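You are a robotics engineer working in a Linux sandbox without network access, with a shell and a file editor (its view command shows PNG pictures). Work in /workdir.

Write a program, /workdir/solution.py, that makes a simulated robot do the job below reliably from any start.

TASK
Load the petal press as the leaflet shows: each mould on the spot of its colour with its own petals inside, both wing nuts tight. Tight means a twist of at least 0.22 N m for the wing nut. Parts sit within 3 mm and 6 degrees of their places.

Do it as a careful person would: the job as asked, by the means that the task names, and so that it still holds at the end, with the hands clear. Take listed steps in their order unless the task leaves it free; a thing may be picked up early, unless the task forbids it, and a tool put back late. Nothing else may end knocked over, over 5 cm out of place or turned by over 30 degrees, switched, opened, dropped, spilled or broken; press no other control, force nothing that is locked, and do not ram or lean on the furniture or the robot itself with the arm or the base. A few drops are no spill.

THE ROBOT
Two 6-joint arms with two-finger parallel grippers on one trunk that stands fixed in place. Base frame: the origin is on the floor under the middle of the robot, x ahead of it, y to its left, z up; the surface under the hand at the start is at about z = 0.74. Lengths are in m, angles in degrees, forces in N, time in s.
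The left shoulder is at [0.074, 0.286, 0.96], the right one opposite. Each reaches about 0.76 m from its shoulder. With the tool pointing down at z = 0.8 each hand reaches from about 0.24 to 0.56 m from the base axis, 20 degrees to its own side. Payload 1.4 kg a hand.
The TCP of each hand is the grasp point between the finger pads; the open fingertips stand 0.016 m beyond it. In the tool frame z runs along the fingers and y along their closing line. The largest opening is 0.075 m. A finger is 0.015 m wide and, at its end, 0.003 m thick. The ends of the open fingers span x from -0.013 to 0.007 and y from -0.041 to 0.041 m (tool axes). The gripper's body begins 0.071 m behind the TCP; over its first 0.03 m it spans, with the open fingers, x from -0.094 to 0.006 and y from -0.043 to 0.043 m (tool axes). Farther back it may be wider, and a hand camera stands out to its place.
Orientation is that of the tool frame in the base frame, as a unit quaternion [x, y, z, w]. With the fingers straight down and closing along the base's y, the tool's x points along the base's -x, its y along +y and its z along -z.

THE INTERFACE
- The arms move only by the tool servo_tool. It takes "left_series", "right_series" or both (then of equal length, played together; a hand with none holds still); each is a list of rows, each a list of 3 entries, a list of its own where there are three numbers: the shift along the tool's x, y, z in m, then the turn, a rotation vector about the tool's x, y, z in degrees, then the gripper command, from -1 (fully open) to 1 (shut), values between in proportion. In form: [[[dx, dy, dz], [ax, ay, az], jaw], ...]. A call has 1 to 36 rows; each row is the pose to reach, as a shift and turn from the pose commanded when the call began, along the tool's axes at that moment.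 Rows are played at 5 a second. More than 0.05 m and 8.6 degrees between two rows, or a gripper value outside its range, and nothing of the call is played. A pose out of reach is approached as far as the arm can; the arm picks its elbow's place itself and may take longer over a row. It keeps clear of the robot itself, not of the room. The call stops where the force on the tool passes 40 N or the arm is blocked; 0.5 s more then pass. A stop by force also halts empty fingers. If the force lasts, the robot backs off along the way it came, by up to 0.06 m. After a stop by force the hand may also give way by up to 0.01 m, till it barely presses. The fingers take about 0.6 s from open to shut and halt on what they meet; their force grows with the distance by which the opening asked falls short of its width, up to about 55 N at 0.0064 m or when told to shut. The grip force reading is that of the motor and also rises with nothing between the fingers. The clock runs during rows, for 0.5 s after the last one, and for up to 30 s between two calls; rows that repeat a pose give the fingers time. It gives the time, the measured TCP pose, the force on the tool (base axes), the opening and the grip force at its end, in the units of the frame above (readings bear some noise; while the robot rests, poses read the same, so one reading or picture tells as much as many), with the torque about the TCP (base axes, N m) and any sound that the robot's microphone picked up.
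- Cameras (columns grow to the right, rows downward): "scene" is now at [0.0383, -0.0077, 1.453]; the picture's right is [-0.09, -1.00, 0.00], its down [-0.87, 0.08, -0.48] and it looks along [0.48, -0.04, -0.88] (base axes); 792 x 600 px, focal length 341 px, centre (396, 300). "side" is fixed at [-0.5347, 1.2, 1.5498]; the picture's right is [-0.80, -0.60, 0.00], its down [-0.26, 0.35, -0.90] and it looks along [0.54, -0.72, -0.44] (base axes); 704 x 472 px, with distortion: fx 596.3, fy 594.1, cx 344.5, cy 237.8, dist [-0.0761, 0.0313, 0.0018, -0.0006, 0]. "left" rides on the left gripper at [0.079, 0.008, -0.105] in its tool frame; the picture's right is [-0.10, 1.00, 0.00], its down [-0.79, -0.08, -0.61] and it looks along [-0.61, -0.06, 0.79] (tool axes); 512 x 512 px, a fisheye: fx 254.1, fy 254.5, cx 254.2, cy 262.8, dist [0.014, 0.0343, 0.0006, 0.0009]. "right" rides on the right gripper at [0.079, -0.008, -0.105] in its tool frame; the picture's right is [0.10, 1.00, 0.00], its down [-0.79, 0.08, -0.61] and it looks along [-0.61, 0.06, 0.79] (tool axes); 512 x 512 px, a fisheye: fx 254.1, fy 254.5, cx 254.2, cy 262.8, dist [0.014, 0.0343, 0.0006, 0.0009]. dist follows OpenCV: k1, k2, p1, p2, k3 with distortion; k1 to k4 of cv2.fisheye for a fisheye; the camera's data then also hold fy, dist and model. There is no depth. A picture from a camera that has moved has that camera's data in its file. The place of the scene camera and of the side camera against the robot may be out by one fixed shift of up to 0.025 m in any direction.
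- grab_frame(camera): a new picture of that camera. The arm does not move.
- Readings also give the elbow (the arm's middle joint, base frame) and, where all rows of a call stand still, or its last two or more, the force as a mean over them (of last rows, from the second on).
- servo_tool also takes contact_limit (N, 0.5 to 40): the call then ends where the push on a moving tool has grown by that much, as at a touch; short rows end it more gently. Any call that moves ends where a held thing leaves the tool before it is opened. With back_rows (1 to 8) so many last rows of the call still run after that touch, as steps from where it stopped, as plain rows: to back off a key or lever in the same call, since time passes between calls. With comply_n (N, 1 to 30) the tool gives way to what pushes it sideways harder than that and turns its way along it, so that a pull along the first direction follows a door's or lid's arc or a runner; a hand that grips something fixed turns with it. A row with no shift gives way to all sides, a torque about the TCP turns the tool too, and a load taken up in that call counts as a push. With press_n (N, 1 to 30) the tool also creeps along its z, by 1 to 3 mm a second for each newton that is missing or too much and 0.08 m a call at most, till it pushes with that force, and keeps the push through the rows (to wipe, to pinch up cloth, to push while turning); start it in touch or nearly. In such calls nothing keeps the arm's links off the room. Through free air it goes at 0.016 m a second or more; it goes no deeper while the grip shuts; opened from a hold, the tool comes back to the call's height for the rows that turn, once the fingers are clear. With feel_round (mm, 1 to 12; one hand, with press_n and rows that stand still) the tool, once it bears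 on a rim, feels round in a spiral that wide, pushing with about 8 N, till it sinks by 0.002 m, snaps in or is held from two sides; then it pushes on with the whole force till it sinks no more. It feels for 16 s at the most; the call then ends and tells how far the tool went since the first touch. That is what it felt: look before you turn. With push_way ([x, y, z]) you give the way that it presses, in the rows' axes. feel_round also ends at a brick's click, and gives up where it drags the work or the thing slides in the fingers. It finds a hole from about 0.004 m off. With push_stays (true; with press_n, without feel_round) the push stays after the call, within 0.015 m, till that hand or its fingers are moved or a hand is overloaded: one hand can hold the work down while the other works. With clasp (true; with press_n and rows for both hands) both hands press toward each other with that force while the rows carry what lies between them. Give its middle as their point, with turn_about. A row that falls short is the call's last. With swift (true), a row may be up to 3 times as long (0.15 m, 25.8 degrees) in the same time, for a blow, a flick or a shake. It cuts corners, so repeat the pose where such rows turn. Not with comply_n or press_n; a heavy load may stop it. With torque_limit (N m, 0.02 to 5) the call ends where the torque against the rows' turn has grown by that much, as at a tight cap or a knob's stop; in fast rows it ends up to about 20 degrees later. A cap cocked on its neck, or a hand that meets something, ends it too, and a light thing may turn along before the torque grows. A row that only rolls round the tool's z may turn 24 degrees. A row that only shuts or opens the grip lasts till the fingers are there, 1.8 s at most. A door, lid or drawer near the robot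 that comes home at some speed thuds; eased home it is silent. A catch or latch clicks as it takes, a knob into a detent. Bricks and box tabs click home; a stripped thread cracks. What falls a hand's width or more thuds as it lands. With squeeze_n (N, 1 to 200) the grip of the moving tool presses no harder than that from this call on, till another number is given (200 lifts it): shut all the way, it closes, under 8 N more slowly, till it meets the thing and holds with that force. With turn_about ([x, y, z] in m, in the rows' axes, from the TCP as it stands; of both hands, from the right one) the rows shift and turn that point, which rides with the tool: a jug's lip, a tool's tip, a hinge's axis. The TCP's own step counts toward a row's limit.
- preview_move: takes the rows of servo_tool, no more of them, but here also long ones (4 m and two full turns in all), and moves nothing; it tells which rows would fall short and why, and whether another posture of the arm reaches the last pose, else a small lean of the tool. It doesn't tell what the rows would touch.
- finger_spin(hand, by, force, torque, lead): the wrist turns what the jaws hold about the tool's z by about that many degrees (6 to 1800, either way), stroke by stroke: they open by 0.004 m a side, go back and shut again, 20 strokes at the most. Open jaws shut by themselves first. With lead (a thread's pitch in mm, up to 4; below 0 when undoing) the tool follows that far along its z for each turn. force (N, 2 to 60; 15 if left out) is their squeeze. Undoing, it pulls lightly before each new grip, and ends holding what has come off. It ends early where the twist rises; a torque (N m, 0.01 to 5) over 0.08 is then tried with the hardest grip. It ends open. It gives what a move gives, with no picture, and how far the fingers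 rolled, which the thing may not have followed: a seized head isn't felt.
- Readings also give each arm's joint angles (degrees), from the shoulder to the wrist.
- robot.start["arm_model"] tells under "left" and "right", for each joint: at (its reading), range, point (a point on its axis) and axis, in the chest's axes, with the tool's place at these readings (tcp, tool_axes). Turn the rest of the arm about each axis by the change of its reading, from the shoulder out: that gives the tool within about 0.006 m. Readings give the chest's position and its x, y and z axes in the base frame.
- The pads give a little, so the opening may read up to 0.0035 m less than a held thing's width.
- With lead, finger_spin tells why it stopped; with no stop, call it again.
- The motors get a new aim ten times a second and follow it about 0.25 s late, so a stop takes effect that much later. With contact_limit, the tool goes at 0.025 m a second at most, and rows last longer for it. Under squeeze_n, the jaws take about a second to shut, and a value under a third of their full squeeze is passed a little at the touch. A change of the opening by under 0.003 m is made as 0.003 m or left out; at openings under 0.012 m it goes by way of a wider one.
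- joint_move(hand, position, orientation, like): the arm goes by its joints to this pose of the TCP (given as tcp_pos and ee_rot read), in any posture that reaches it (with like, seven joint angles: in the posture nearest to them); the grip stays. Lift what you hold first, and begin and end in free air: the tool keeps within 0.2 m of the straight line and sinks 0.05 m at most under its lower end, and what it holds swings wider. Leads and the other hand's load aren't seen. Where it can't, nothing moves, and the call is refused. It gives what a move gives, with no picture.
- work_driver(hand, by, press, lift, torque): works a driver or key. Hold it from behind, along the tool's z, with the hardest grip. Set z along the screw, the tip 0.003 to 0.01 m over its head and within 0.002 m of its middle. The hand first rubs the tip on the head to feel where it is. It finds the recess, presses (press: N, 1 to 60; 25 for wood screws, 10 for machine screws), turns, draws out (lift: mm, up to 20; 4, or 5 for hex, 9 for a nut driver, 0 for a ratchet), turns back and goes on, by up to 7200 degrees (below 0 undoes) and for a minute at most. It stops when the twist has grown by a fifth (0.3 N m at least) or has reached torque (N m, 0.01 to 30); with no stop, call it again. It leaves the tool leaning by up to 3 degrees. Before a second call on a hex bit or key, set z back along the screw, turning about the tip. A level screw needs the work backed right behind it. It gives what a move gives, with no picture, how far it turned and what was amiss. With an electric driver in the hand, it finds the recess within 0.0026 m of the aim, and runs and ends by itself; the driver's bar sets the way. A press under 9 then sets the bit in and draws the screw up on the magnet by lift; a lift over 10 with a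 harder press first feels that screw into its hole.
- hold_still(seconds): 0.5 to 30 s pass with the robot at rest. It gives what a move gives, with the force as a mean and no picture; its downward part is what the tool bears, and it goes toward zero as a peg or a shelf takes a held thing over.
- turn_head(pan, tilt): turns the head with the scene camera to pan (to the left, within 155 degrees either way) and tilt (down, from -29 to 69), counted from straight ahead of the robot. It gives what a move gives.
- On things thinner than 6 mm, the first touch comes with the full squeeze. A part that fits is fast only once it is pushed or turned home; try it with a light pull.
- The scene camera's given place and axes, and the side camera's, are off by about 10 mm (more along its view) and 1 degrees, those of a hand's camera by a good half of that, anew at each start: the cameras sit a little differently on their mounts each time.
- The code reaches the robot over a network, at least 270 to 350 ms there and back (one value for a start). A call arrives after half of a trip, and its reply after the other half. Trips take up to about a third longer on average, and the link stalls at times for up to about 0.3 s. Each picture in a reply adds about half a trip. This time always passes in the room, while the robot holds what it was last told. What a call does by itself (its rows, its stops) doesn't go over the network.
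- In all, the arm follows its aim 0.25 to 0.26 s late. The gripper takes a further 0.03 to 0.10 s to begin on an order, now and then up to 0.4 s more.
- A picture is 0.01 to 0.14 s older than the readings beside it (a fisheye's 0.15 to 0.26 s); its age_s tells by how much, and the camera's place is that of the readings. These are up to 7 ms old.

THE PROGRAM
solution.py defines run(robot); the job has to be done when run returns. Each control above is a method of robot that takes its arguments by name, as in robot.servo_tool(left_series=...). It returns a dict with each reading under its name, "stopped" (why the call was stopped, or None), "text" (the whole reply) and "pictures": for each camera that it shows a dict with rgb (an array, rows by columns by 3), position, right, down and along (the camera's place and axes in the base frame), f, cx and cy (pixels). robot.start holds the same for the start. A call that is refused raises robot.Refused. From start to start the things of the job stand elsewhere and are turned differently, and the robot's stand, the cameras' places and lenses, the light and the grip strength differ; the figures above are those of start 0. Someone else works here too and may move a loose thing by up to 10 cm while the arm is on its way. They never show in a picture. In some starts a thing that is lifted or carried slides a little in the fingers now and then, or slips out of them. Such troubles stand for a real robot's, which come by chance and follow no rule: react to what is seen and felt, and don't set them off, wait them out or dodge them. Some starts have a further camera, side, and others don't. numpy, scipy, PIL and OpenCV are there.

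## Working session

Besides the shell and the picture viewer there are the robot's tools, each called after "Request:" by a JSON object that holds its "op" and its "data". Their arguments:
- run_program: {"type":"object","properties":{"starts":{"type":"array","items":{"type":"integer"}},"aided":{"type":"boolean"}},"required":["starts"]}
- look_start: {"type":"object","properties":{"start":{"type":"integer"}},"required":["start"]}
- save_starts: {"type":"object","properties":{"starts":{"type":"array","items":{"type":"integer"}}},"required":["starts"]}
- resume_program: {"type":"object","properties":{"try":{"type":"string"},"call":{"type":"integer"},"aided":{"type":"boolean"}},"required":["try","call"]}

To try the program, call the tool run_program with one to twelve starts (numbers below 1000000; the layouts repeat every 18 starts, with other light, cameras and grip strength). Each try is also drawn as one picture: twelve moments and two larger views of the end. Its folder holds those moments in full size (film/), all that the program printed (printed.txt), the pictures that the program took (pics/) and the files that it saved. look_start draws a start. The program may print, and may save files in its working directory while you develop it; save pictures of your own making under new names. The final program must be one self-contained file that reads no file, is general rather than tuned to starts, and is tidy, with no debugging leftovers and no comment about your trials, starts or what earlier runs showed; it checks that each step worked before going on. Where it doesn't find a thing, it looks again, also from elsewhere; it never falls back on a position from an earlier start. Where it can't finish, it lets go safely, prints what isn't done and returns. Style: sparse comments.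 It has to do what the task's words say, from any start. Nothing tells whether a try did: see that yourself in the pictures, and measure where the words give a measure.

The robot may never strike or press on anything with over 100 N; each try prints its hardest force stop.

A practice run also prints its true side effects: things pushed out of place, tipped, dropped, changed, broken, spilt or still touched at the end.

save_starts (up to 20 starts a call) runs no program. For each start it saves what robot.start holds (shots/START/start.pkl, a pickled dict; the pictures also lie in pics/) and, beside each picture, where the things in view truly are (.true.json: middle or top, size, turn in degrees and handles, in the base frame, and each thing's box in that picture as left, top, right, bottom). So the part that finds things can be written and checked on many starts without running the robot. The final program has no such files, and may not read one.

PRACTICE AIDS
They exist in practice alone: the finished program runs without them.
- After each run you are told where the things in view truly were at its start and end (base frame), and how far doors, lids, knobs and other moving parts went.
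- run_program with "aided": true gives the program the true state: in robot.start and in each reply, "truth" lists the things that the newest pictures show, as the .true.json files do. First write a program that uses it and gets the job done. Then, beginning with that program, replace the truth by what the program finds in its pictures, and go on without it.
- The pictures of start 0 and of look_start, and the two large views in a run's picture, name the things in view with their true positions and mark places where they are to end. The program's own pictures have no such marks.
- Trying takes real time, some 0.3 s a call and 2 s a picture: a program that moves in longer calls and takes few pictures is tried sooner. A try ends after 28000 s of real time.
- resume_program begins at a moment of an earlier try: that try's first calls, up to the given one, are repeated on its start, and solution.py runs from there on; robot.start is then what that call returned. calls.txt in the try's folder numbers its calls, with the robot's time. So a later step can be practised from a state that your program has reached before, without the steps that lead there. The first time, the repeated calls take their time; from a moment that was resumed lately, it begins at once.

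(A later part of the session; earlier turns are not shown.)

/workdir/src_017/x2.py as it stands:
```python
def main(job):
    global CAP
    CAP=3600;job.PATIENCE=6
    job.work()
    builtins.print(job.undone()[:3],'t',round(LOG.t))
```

```bash
cd /workdir && cat src/job.py
```

```text
# ---------------------------------------------------------------- the job

SQUEEZE = {"petal": 6, "lower": 40, "lid": 40}
# How far a part is aimed below where it engages, and how far it has to sink then to count as entered, in mm.
PECKS = {"lower": [(7, 2.3)], "lid": [(8, 4.2)], "nut": [(7, 3.8)]}
DEEP_PECKS = [(10, 4.5), (18, 12)]


class Job:
    PATIENCE = 9

    def __init__(self, robot):
        self.robot, self.bench = robot, Bench(robot)
        b = self.bench
        self.base, self.world = b.base, b.world
        self.stages = [b.lowers, b.petals, b.lids, b.sleeves, [b.bar], b.washers, b.nuts]
        self.beds = dict(zip(b.petals + b.lids, b.lowers * 2))
        self.tight, self.failures = set(), []

    # ------------------------------------------------------------ where things belong

    def free_seats(self, body, stage):
        """The places for a part, in the axes of the press."""
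        if body.kind in ("lower", "petal", "lid"):
            xs = [PITCH * (stage.index(body) - 1.5)]
        else:
            xs = [0] if body.kind == "bar" else [-STUD, STUD]
        seats = [flat(x * MM, HOLLOW.get(body.paint, 0) * MM, (PLATE + SEAT[body.kind]) * MM) for x in xs]
        return [T for T in seats if all(b.seat is None or abs(b.seat - T)[0, 3] > 0.01 for b in stage)]

    def site(self, body, seat):
        """A seat in the room's axes; petals and lids go by their lower mould, which has some play in its pocket."""
        lower = self.beds.get(body)
        if lower is None or lower.seat is None:
            return self.base.pose() @ seat
        return lower.pose() @ inv(lower.seat) @ seat

    def offset(self, body, seat):
        return untwist(inv(self.site(body, seat)) @ body.pose())

    def height(self, body, seat):
        """The highest point of a part's foot over its seat."""
        foot = body.shape.corners[body.shape.corners[:, 2] == 0] * 0.8 * (body.kind in ("lower", "lid", "bar"))
        return apply(twist(self.offset(body, seat)), foot)[:, 2].max()

    # ------------------------------------------------------------ moving about

    def park(self, arm):
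        if not arm.parked:
            arm.play(route(self.bench, arm, arm.pose(q=arm.ready)) + [arm.rest])
            arm.parked = True

    def go(self, arm, T, opening=None):
        self.park(arm.other)
        if opening is not None:
            arm.opening = min(opening, arm.WIDE)
        arm.settle(route(self.bench, arm, T))

    def clearance(self, arm, body, T, width, spares):
        """The opening that keeps the fingers farthest from both the part and its neighbours, and that distance."""
        openings = np.minimum(width + 2 * spares, arm.WIDE)
        gaps = Room(self.bench, [body]).hand(arm, np.array([raised(T, 3 * MM)] * len(spares)), openings)
        best = (np.minimum(gaps, spares) + 0.05 * spares).argmax()
        return openings[best], gaps[best]

    # ------------------------------------------------------------ taking a part

    def sight(self, arm, body):
        """Makes sure that a part still lies as planned."""
        planned = body.pose()
        self.bench.look(arm, body)
        change = min((untwist(inv(planned) @ T) for T in twins(body, body.pose())), key=lambda x: abs(x[5]))
        if not body.known or body.missed() or norm(change[:3]) > 8 * MM or norm(change[3:]) > 9 * DEG:
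            raise Trouble(body.name + " is not as it was")
        body.move(planned @ twist(change))

    def approach(self, arm, body, grip):
        self.park(arm.other)
        arm.anchor(arm.goal)
        T = body.pose() @ grip.pose
        over = apply(body.pose(), body.shape.corners)[:, 2].max() - apply(T, TIPS)[:, 2].min() + 6 * MM
        self.go(arm, raised(T, max(0.035, over + 0.009)), grip.width + 0.03)
        self.sight(arm, body)
        T = body.pose() @ grip.pose
        opening, gap = self.clearance(arm, body, T, grip.width, np.arange(3, 11) * MM)
        if gap < -1.5 * MM or (self.bench.changed and not all(b.known for b in self.bench.parts)):
            raise Trouble("things have moved near " + body.name)
        arm.opening = opening
        arm.settle([arm.near(raised(T, over), 0.0)])

    def reach_round(self, arm, body, grip, slack):
        """Lowers the open fingers round a part and tells how far they are off."""
        aim = np.zeros(6)
        for attempt in range(4):
            arm.glide(body.pose() @ grip.pose @ twist(aim), 3 * MM)
            self.sight(arm, body)
            off = untwist(inv(arm.pose()) @ body.pose() @ grip.pose)
            note("pick", body.name, "off", off[:3] / MM, off[3:] / DEG, "support", round(body.support, 2))
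            if (abs(off) < sigmas(2, 1.2, 2.5, 2.5) * (slack + attempt ** 2 / 6)).all():
                return off
            aim += 0.5 * np.clip(off, -sigmas(4, 3, 3, 3), sigmas(4, 3, 3, 3))
            arm.rise(6 * MM)
        raise Trouble("the fingers do not get round " + body.name)

    def grasp(self, arm, body, grip):
        off = self.reach_round(arm, body, grip, 1.25 if body.fallen() else 1)
        arm.jaws(0.0, squeeze_n=SQUEEZE.get(body.kind, 200))
        note("width", arm.width / MM, grip.width / MM, arm.reply[arm.name + "_grip_force"])
        if not grip.narrowest - 4.5 * MM < arm.width < grip.width + (6 if grip.rough else 2.5) * MM:
            body.sure = False
            self.world.loosen(body.at, sigmas(3, 0, 0, 3))
            raise Trouble("the grip on %s failed" % body.name)
        return off

    def gripped(self, arm, body, grip, off):
        """The closing fingers centre a part and square it up, as far as friction lets them."""
        off[[1, 3] + [5] * (body.kind not in ("petal", "nut"))] = 0
        squared = np.clip((grip.width - arm.width - MM) / (grip.width - grip.narrowest + 1e-6), 0, 1)
        G = grip.pose @ twist(squared * untwist(inv(grip.pose) @ grip.square))
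        body.move(raised(arm.pose() @ twist(off) @ inv(G), 0.4 * MM))
        self.world.loosen(body.at, sigmas(0.9, 0.3, 0.7, 2 * (body.kind not in ROUND)) * (3.5 if grip.rough else 1))

    def taken(self, arm, body):
        arm.holding = body
        self.bench.look(arm)
        body.hang(arm)

    def pick(self, move):
        arm, body = move.arm, move.body
        body.move(move.start)
        self.world.loosen(body.at, sigmas(1, 0, 0, 0))
        self.approach(arm, body, move.grip)
        self.gripped(arm, body, move.grip, self.grasp(arm, body, move.grip))
        self.taken(arm, body)
        note("took", body.name, body.local[:3, 3] / MM, round(body.support, 2))
        arm.rise(0.02)

    def watch(self, arm):
        """Looks at the held part, which may have sagged in the fingers."""
        body, (x, y, _) = arm.holding, arm.pose()[:3, :3].T
        if arm.width < 8 * MM:
            raise Trouble(body.name + " has slipped out")
        pads = apply(arm.pose(), (0, 0, 12 * MM))
        body.doubt([MM * UP, 0.15 * MM * x, 0.1 * MM * y], [1.2 * DEG * y, 0.2 * DEG * x, 0.3 * DEG * UP], pads)
        view = self.bench.look(arm)
        if body.support < 0.5:
            note("regain", body.support)
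            body.doubt([3 * MM * UP, 1.5 * MM * x], [5 * DEG * y, 2 * DEG * UP], pads)
            self.bench.follow(view, arm)

    # ------------------------------------------------------------ fitting a part

    def carried(self, body, seat, height):
        """The tool's pose that holds a part over a seat."""
        return raised(self.site(body, seat), height) @ inv(body.local)

    def offer(self, arm, stack, seat, aim, attempt):
        """Brings a petal stack onto the rim of its hollow, from where it drops in when let go."""
        entry = ENTRY["petal"] * MM
        arm.glide(self.carried(stack, aim, entry - 2.5 * MM), 2 * MM)
        self.watch(arm)
        off, sight = self.offset(stack, seat), apply(inv(stack.pose()), arm.camera.pose()[:3, 3])
        off[:3] -= sight / sight[2] * (off[2] - np.clip(off[2], entry - 1.5 * MM, entry))
        note("PECK", stack.name, attempt, "slid", off[:3] / MM, off[3:] / DEG, stack.local[:3, 3] / MM)
        return norm(off[:2]) < (1.6 + 0.25 * attempt) * MM and abs(off[5]) < 2.5 * DEG

    def peck(self, arm, body, seat, aim, attempt):
        entry = ENTRY[body.kind] * MM
        for depth, enough in PECKS.get(body.kind, DEEP_PECKS):
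            arm.press(self.carried(body, aim, entry - depth * MM), 2 * MM, 1.5)
            self.watch(arm)
            off, sunk = self.offset(body, seat), entry - self.height(body, seat) > enough * MM
            note("PECK", body.name, attempt, (entry - self.height(body, seat)) / MM, off[:3] / MM, off[3:] / DEG, round(body.support, 2), body.local[:3, 3] / MM)
            if not sunk or norm(off[:2]) > 4 * MM:
                return False
        return body.kind != "nut" or self.start_thread(arm, body, seat)

    def insert(self, arm, body, seat):
        """Comes down on the place again and again, a little aside each time, until the part goes in."""
        entry, learnt = ENTRY[body.kind] * MM, np.zeros(6)
        self.go(arm, self.carried(body, seat, entry + 14 * MM))
        self.watch(arm)
        note("held", body.name, self.offset(body, seat)[:3] / MM, round(body.support, 2), body.local[:3, 3] / MM)
        for attempt in range(10):
            tips = apply(inv(body.local), TIPS)[:, 2].min()
            if self.base.gone() or body.gone() or (attempt > 1 and tips < (TIP_HEIGHT[body.kind] - 4.5) * MM):
                break
            reach, way = 0.6 * MM * math.sqrt(max(0, attempt - 1)) * (body.kind != "petal"), 2.4 * attempt
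            aside = np.array([reach * math.cos(way), reach * math.sin(way), 0, 0, 0, 0])
            aim = seat @ twist(aside + learnt)
            arm.settle([arm.near(self.carried(body, aim, entry + 7 * MM), 0.0)])
            if not attempt:
                self.watch(arm)
            if (self.offer if body.kind == "petal" else self.peck)(arm, body, seat, aim, attempt):
                return
            learnt += np.clip(aside - self.offset(body, seat), -sigmas(2, 0, 0, 1), sigmas(2, 0, 0, 1)) / 3.5
            self.world.loosen(self.base.at, sigmas(0.4, 0, 0, 0.15))
            arm.rise(max(entry + 5 * MM - self.offset(body, seat)[2], 4 * MM))
        raise Trouble(body.name + " does not go in")

    def release(self, arm, parent):
        body, arm.holding = arm.holding, None
        body.hang(parent)
        arm.jaws(self.clearance(arm, body, arm.pose(), arm.width, np.array([2, 3, 4.5, 6]) * MM)[0])

    def set_down(self, arm, body, T):
        self.go(arm, raised(T, 0.04) @ inv(body.local))
        self.watch(arm)
        arm.settle([arm.near(raised(T, 0.01) @ inv(body.local), 0.0)])
        arm.press(raised(T, -1.5 * MM) @ inv(body.local), 3 * MM, 1.0)
        self.release(arm, None)
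        if tilt_of(T) < 45 * DEG:
            level = flat(*body.pose()[:2, 3], apply(T, body.shape.corners)[:, 2].min(), yaw_of(body.pose()))
            body.put(level, sigmas(2, 0.05, 0.05, body.yaw_doubt(2)))
        else:
            self.world.loosen(body.at, sigmas(2, 2, 4, body.yaw_doubt(2)))
        arm.rise(0.03)
        self.bench.look(arm, body)

    def fit(self, arm, body, seat):
        if body.kind not in ("petal", "nut") and self.height(body, seat) > MM:
            arm.press(self.carried(body, seat, -1.5 * MM), 4 * MM, 1.0)
        note("down", self.offset(body, seat)[:3] / MM)
        self.release(arm, self.base)
        if body.kind == "petal":
            return Bedding(self, arm, body, seat).work()
        self.world.loosen(body.at, sigmas(0.6, 1.5, 1.5, body.yaw_doubt(1)))
        arm.rise(0.03)
        self.verify(arm, body, seat)

    def verify(self, arm, body, seat):
        """What has gone down a stud is caught there; anything else has to look as good on its seat as off it."""
        if body.kind == "nut":
            seat = seat @ twist(self.offset(body, seat) * (0, 0, 1, 0, 0, 1))
        view = self.bench.picture(arm.name)
        self.bench.follow(view, arm)
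        x, free = self.offset(body, seat), body.support
        sigma = sigmas(0.5, 1.5 if body.kind == "nut" else 0.5, 0.3, body.yaw_doubt(1.5 if body.kind == "nut" else 0.7))
        least = min(0.25, free - 0.12) if body.kind in (*ROUND, "nut") else max(0.45, free - 0.12)
        if self.bench.confirm(view, arm, body, self.site(body, seat), sigma, least):
            body.seat = seat
        note("RESULT", body.name, True, body.seat is not None, x[:3] / MM, x[3:] / DEG, "support", free, body.support)
        if body.seat is None:
            body.sure = free > 0.6
            self.world.loosen(body.at, sigmas(1, 2, 3, body.yaw_doubt(1)))
            raise Trouble(body.name + " is not seated")

    def place(self, move):
        arm, body, seat = move.arm, move.body, inv(self.base.pose()) @ move.end
        self.pick(move)
        if not move.final:
            return self.set_down(arm, body, move.end)
        try:
            self.insert(arm, body, seat)
        except Trouble:
            if arm.width > 8 * MM and not self.threaded(body, seat):
                self.set_down(arm, body, move.start)
            raise
        self.fit(arm, body, seat)

    # ------------------------------------------------------------ the wing nuts

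    def threaded(self, body, seat):
        return body.kind == "nut" and norm(self.offset(body, seat)[:2]) < 4 * MM and self.height(body, seat) < 9 * MM

    def start_thread(self, arm, nut, seat):
        """Turns the nut under a light push, then tries with a pull whether the thread has taken."""
        T, axis = arm.pose(), nut.pose()[:3, 3]
        turn = arm.led([arm.near(turned(T, axis, -a * DEG), 0.0) for a in range(5, 61, 5)])
        arm.play([q + arm.strain(q, axis, 3) for q in turn])
        arm.play([arm.q - arm.bias + arm.strain(arm.q, axis, -force) for force in (0, 2, 4, 5, 5)])
        self.watch(arm)
        note("THREAD", self.height(nut, seat) / MM)
        return self.threaded(nut, seat)

    # ------------------------------------------------------------ the whole job

    def recover(self):
        """Lets go and lifts the hands clear."""
        for arm in self.bench.arms:
            if arm.parked:
                continue
            body = arm.holding
            if body and arm.width > 8 * MM:
                self.release(arm, None)
                self.world.loosen(body.at, sigmas(3, 4, 4, body.yaw_doubt(2)))
            elif body:
                body.forget()
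                arm.holding = None
            elif arm.opening == 0 and arm.width > 3 * MM:
                arm.jaws(arm.width + 0.012)
            if arm.pose()[2, 3] < TABLE + 0.1:
                arm.rise(0.03)
            if arm.opening < 0.03:
                arm.jaws(0.05)
            self.bench.look(arm, body)

    def look_round(self, arm, stops):
        side, (x, y, _) = arm.chain.side, self.base.pose()[:3, 3]
        for dy, z, yaw, opening in stops:
            R = rot_axis(1, -10 * DEG) @ rot_axis(2, yaw * side) @ DOWN
            self.go(arm, pose(R, (x - 0.07, y + dy * side + 0.04, z)), opening)
            self.bench.look(arm)
            yield

    def search(self, wanted):
        """Looks with the head, and then with the hands, until these parts are found."""
        for arm in self.bench.arms:
            self.park(arm)
        self.bench.survey()
        for arm in self.bench.arms[::-1]:
            tour = self.look_round(arm, [(dy, 0.95, yaw, arm.WIDE) for dy, yaw in ((0.2, 0.3), (0.4, -0.2), (0.3, 1.2), (0.1, -1.2))])
            while not all(b.known for b in wanted) and next(tour, True) is None:
                pass

    def prepare(self):
        """Finds the parts with the head, and learns each arm's errors from a few pictures."""
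        for arm in self.bench.arms:
            arm.parked = arm.anchor(arm.rest)
            self.park(arm)
        for pan, tilt in ((0, 58), (-12, 52), (12, 64)):
            self.robot.turn_head(pan=pan, tilt=tilt)
            if self.bench.explore():
                break
        else:
            raise Trouble("the press is not to be seen")
        for arm in self.bench.arms[::-1]:
            list(self.look_round(arm, ((0.15, 0.92, 0.0, 0.075), (0.25, 0.88, 0.9, 0.0), (0.12, 0.87, -1.3, 0.04))))

    def next_move(self, stage, todo):
        moves = [Planner(self.bench, b, self.failures).plan(self.base.pose() @ seat) for b in todo if b.known
                 for seat in self.free_seats(b, stage)]
        moves = [m for m in moves if m.cost < np.inf]
        if not moves:
            self.bench.changed = True
            raise Trouble("found no way to fit " + ", ".join(b.name for b in todo))
        move = min(moves, key=lambda m: 0.3 * m.cost + m.arm.parked - 3 * m.grip.cost * m.final
                   - 600 * apply(m.start, m.body.shape.middle)[2])
        note("PLAN", move.body.name, move.arm.name, round(move.grip.lean / DEG), move.grip.width / MM, round(move.cost, 1), move.final, show(move.start), show(move.end))
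        return move

    def undone(self):
        return ([b.name + " is not fitted" for stage in self.stages for b in stage if b.seat is None]
                + [nut.name + " is not tight" for nut in self.bench.nuts if nut not in self.tight])

    def step(self):
        if self.bench.mapped is None:
            return self.prepare()
        for stage in self.stages:
            todo = [b for b in stage if b.seat is None]
            if todo and (self.bench.changed or not all(b.known for b in todo)):
                self.search(todo)
            if todo:
                self.failures.append(self.next_move(stage, todo))
                self.place(self.failures[-1])
                return self.failures.pop()
        if self.bench.changed:
            self.search([])
        nut = next(nut for nut in self.bench.nuts[::-1] if nut not in self.tight)
        Tightening(self, nut).work()
        self.tight.add(nut)

    def work(self):
        fewest, idle, upset = np.inf, 0, False
        while self.undone() and idle < self.PATIENCE:
            try:
                if upset:
                    self.recover()
                upset = False
                self.step()
            except (Trouble, self.robot.Refused) as trouble:
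                print(trouble)
                upset = True
            idle = 0 if len(self.undone()) < fewest else idle + 1
            fewest = min(fewest, len(self.undone()))
        try:
            if upset:
                self.recover()
            self.search([])
        except (Trouble, self.robot.Refused) as trouble:
            print(trouble)
        print("Not done: " + "; ".join(self.undone()) if self.undone() else "The press is loaded and tight.")


class Bedding:
    """Checks that a petal stack lies down in its hollow, and nudges it off the rim with the shut fingers if not."""

    def __init__(self, job, arm, stack, seat):
        self.job, self.arm, self.stack, self.seat = job, arm, stack, seat

    def stance(self, spots, turn, way=(0, 0)):
        """Poses of the fingertips just over these spots of the mould, best about so far round from the present
        heading, and with their flat side facing along the way."""
        arm, top = self.arm, raised(self.job.site(self.stack, self.seat), (ENTRY["petal"] + 0.8) * MM)
        planner = Planner(self.job.bench, self.stack, holds=[(k * math.pi / 8, 0) for k in range(16)])
        poses = top @ pose(p=at(spots, 0))
        apart = norm(rotvec((inv(arm.pose()) @ top @ planner.G)[:, :3, :3]))
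        costs = planner.costs(arm, poses).max(0) + (6 if turn else 0.3) * (apart - turn) ** 2
        costs -= 1.5 * abs(planner.G[:, :2, 1] @ way) ** 2
        if costs.min() == np.inf:
            raise Trouble("found no way to bed " + self.stack.name)
        note("stance", apart[costs.argmin()] / DEG, planner.leans[costs.argmin()] / DEG, planner.G[costs.argmin(), :2, 0] @ way, costs.min())
        return poses @ planner.G[costs.argmin()]

    def inspect(self):
        """One picture cannot tell a shift from a lift, so the stack is seen from two sides."""
        job, stack = self.job, self.stack
        stack.put(raised(job.site(stack, self.seat), MM), sigmas(1.5, 1.5, 3, 2.5), job.base)
        job.bench.follow(job.bench.picture(self.arm.name), self.arm)
        support = stack.support
        job.go(self.arm, raised(self.stance([(0, 0)], 75 * DEG)[0], 0.025), 0.0)
        job.bench.look(self.arm, stack)
        off = job.offset(stack, self.seat)
        note("INSPECT", stack.name, support, stack.support, off[:3] / MM, off[3:] / DEG)
        level = off[2] / MM + norm(off[3:5]) / (3 * DEG) < 1.6
        return stack.known and min(support, stack.support) > 0.5 and level and (abs(off) < sigmas(2.5, 2, 4, 4)).all()

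    def nudge(self, again):
        arm, off, outline = self.arm, self.job.offset(self.stack, self.seat), PETALS[self.stack.paint] * MM
        ways = np.array([(1, 0), (-1, 0), (0, 1), (0, -1)])
        need = ways @ (off[:2] / (1.5 * MM) + np.array([-off[4], off[3]]) / (4 * DEG)) * (1, 1, 1, 1.5)
        k = (need / (1 + 2 * again)).argmax()
        again[k] += 1
        way, reach = ways[k], outline @ ways[k]
        edge = outline[reach == reach.max()].mean(0)
        start, end = self.stance([edge + way * (14 * MM + max(way @ off[:2], 0)), edge - way * 1.5 * MM], 0, way)
        self.job.go(arm, raised(start, 0.02), 0.0)
        arm.glide(start, 4 * MM)
        arm.glide(end, 3 * MM, start=start)
        note("nudged", way, (arm.pose() - end)[:3, 3] / MM)
        arm.glide(start, start=end)
        self.job.go(arm, raised(end, 0.025))

    def work(self):
        stack, again = self.stack, np.zeros(4)
        self.arm.rise(0.025)
        while not self.inspect():
            off = self.job.offset(stack, self.seat)
            if not stack.known or again.sum() > 4 or (abs(off) > sigmas(8, 8, 25, 14)).any():
                level = self.job.site(stack, self.seat) @ flat(*off[:2], ENTRY["petal"] * MM, off[5])
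                if stack.known:
                    stack.put(level, sigmas(1.5, 0.2, 0.2, 3), self.job.base)
                raise Trouble(stack.name + " is not seated")
            self.nudge(again)
        stack.seat = self.seat


class Tightening:
    """Runs a wing nut down its stud, stroke by stroke. The wrist's torque reading includes its own friction."""
    LIGHT_SQUEEZE, BEARING, TIGHT = 22, 0.12, 0.6
    OPEN = 0.055

    def __init__(self, job, nut):
        self.job, self.nut = job, nut
        self.arm, self.lean, self.low, self.high = Planner(job.bench, nut, holds=[(0, 50)]).sweep()
        note("WRENCH", self.arm.name, self.lean / DEG, self.low / DEG, self.high / DEG)

    def heading(self, T):
        middle = (self.low + self.high) / 2
        return middle + wrap(yaw_of(T @ pose(DOWN)) - middle)

    def grip(self):
        """The grip on the hub that leaves the longest stroke; the wings may pass askew between the fingers."""
        wings, behind = yaw_of(self.nut.pose()), max(25 * DEG, 185 * DEG - (self.high - self.low))
        ahead = (self.high + behind - wings) % math.pi - behind
        return Grip(self.nut, self.lean, self.high - max(ahead - 10 * DEG, 0) - wings, HUB)

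    def swing(self, T, end, step=8 * DEG):
        """Joint poses that are T turned about the stud, from the present heading to another."""
        start, axis = self.heading(self.arm.pose()), self.nut.pose()[:3, 3]
        headings = np.linspace(start, end, int(abs(end - start) / step) + 2)[1:]
        return [self.arm.near(turned(T, axis, a - self.heading(T)), 0.0) for a in headings]

    def stroke(self):
        """Turns the nut lightly till it bears, then in small firm steps, and tells whether it is tight."""
        arm, T, torques = self.arm, self.arm.pose(), [0.0]
        try:
            arm.play(arm.led(self.swing(T, self.low)), torque_limit=self.BEARING)
        except Trouble:
            note("LIMIT", (self.heading(T) - self.heading(arm.pose())) / DEG, arm.reply[arm.name + "_moment"])
            for q in self.swing(T, self.low, 2.5 * DEG):
                arm.play(arm.led([q]), squeeze_n=200)
                torques.append(arm.reply[arm.name + "_moment"][2])
                note("twist", (self.heading(T) - self.heading(arm.pose())) / DEG, (arm.goal + arm.bias - arm.q) / DEG, arm.reply[arm.name + "_moment"], arm.reply[arm.name + "_wrist_force"], arm.width / MM)
                if np.mean(torques[-2:]) > self.TIGHT:
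                    return True
        return False

    def advance(self, angle):
        """Moves the nut's model along the thread and checks it against a picture."""
        nut, world = self.nut, self.job.world
        z = max(nut.local[2, 3] - LEAD * MM * angle / (2 * math.pi), (PLATE + SEAT["nut"]) * MM)
        nut.local = nut.seat = flat(*nut.seat[:2, 3], z, yaw_of(nut.local) - angle)
        nut.sure = False
        world.reset(nut.at, sigmas(0.2, 0.5, 0.1, 5))
        world.loosen(self.job.base.at, sigmas(1, 0, 0, 1))
        self.job.bench.look(self.arm)
        note("TWISTED", angle / DEG, show(nut.local), "slip", wrap(yaw_of(nut.local) - yaw_of(nut.seat), math.pi) / DEG, nut.support, show(self.job.base.pose()))

    def work(self):
        arm, nut = self.arm, self.nut
        self.job.go(arm, raised(nut.pose() @ self.grip().pose, 0.03), self.OPEN)
        self.advance(0.0)
        for _ in range(50):
            grip = self.grip()
            T = raised(nut.pose() @ grip.pose, 5 * MM)
            arm.settle(self.swing(T, self.heading(T)))
            self.job.reach_round(arm, nut, grip, 1.6)
            arm.jaws(0.0, squeeze_n=self.LIGHT_SQUEEZE)
            note("width", arm.width / MM)
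            tight = self.stroke()
            arm.jaws(self.OPEN)
            self.advance(self.heading(T) - self.heading(arm.pose()))
            if tight:
                break
        arm.rise(0.035)
        if not tight or nut.local[2, 3] > (PLATE + SEAT["nut"] + 3) * MM:
            raise Trouble(nut.name + " does not run down its thread")


def run(robot):
    Job(robot).work()
```

```bash
cd /workdir && sed -i 's/    PATIENCE = 9/    PATIENCE = 14/' src/job.py && sed -i 's/CAP=3600;job.PATIENCE=6/CAP=4000;job.PATIENCE=10/' src/x2.py && cp -r src src_019 && ./build.sh x2.py && cat src/devtail.py src/devhead.py src/snap.py && wc solution.py
```

```text
cv2.setNumThreads(0)
class Logged:
    def __init__(s,r): s.r=r;s.start=r.start;s.Refused=r.Refused;s.n=0;s.t=0;s.f=open('log.pkl','wb');s.txt=open('notes.txt','w');s.bench=None;s.maps=False;s.put(dict(call='start',reply=dict(r.start)))
    def put(s,e): pickle.dump(dict(e,n=s.n),s.f);s.f.flush()
    def __getattr__(s,name):
        def call(**k):
            if s.t>CAP: raise SystemError('time cap')
            B=s.bench;st=pickle.dumps(snapshot(B))
            if not s.maps and B.mapped is not None: s.maps=True;s.put(dict(call='maps',maps={a:getattr(B,a) for a in('table','whole_table','from_edge','from_tall','wall','mapped')}))
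            try: r=getattr(s.r,name)(**k)
            except s.Refused as e: note('REFUSED',name,e);raise
            s.n+=1;s.t=r.get('t',s.t);e=dict(r)
            e['pictures']={c:dict(p,rgb=cv2.imencode('.png',p['rgb'],[cv2.IMWRITE_PNG_COMPRESSION,1])[1]) for c,p in (r.get('pictures') or {}).items()}
            s.put(dict(call=name,args=k,reply=e,state=st))
            extra=[l for l in r['text'].split('\n') if not l.startswith(('t:','left_','right_','chest','head pan','left joints allow','right joints allow'))]
            if extra and name!='grab_frame': note('TEXT',name,extra)
            return r
        return call
LOG=None;CAP=2400
def note(*a): print('%d t%.0f'%(LOG.n,LOG.t),*[round(float(x),2) if isinstance(x,(float,np.floating)) else np.array(x) if isinstance(x,tuple) else x for x in a],file=LOG.txt,flush=True)
def record(*a): pass
import builtins
def print(*a,**k):
    if 'file' in k: builtins.print(*a,**k)
    else: note('PRINT',*a)
def run(robot):
    global LOG
    LOG=Logged(robot);t0=time.time();job=Job(LOG);LOG.bench=job.bench
    try: main(job)
    except Exception: note(traceback.format_exc());builtins.print(traceback.format_exc()[-600:])
    builtins.print('real',round(time.time()-t0),'cpu',round(time.process_time()),'calls',LOG.n)
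def main(job): job.work()
import os
os.environ['OPENBLAS_NUM_THREADS']='1'

import pickle, time, traceback
np.set_printoptions(precision=1,suppress=True,linewidth=200)
def show(T): return '(%.1f %.1f %.1f y%.1f t%.1f)'%(T[0,3]/MM,T[1,3]/MM,(T[2,3]-TABLE*(T[2,3]>.5))/MM,yaw_of(T)/DEG,tilt_of(T)/DEG)
def snapshot(B):
    N=B.world.nodes
    def enc(v): return ('node',N.index(v)) if isinstance(v,(Body,Arm)) else v
    skip=('world','shape','robot','chain','fingers','screens','at')
    return dict(P=B.world.P,nodes=[{k:enc(v) for k,v in n.__dict__.items() if k not in skip and not(k=='reply' and v.get('pictures'))} for n in N])
def restore(B,S,maps):
    N=B.world.nodes;B.world.P=S['P'].copy();B.__dict__.update(maps)
    for n,d in zip(N,S['nodes']):
        for k,v in d.items(): setattr(n,k,N[v[1]] if isinstance(v,tuple) and v and isinstance(v[0],str) and v[0]=='node' else v.copy() if isinstance(v,np.ndarray) else v)
def readlog(f):
    L=[]
    with open(f,'rb') as h:
        while True:
            try: L.append(pickle.load(h))
            except Exception: return L
  2324  14380 114492 solution.py
```

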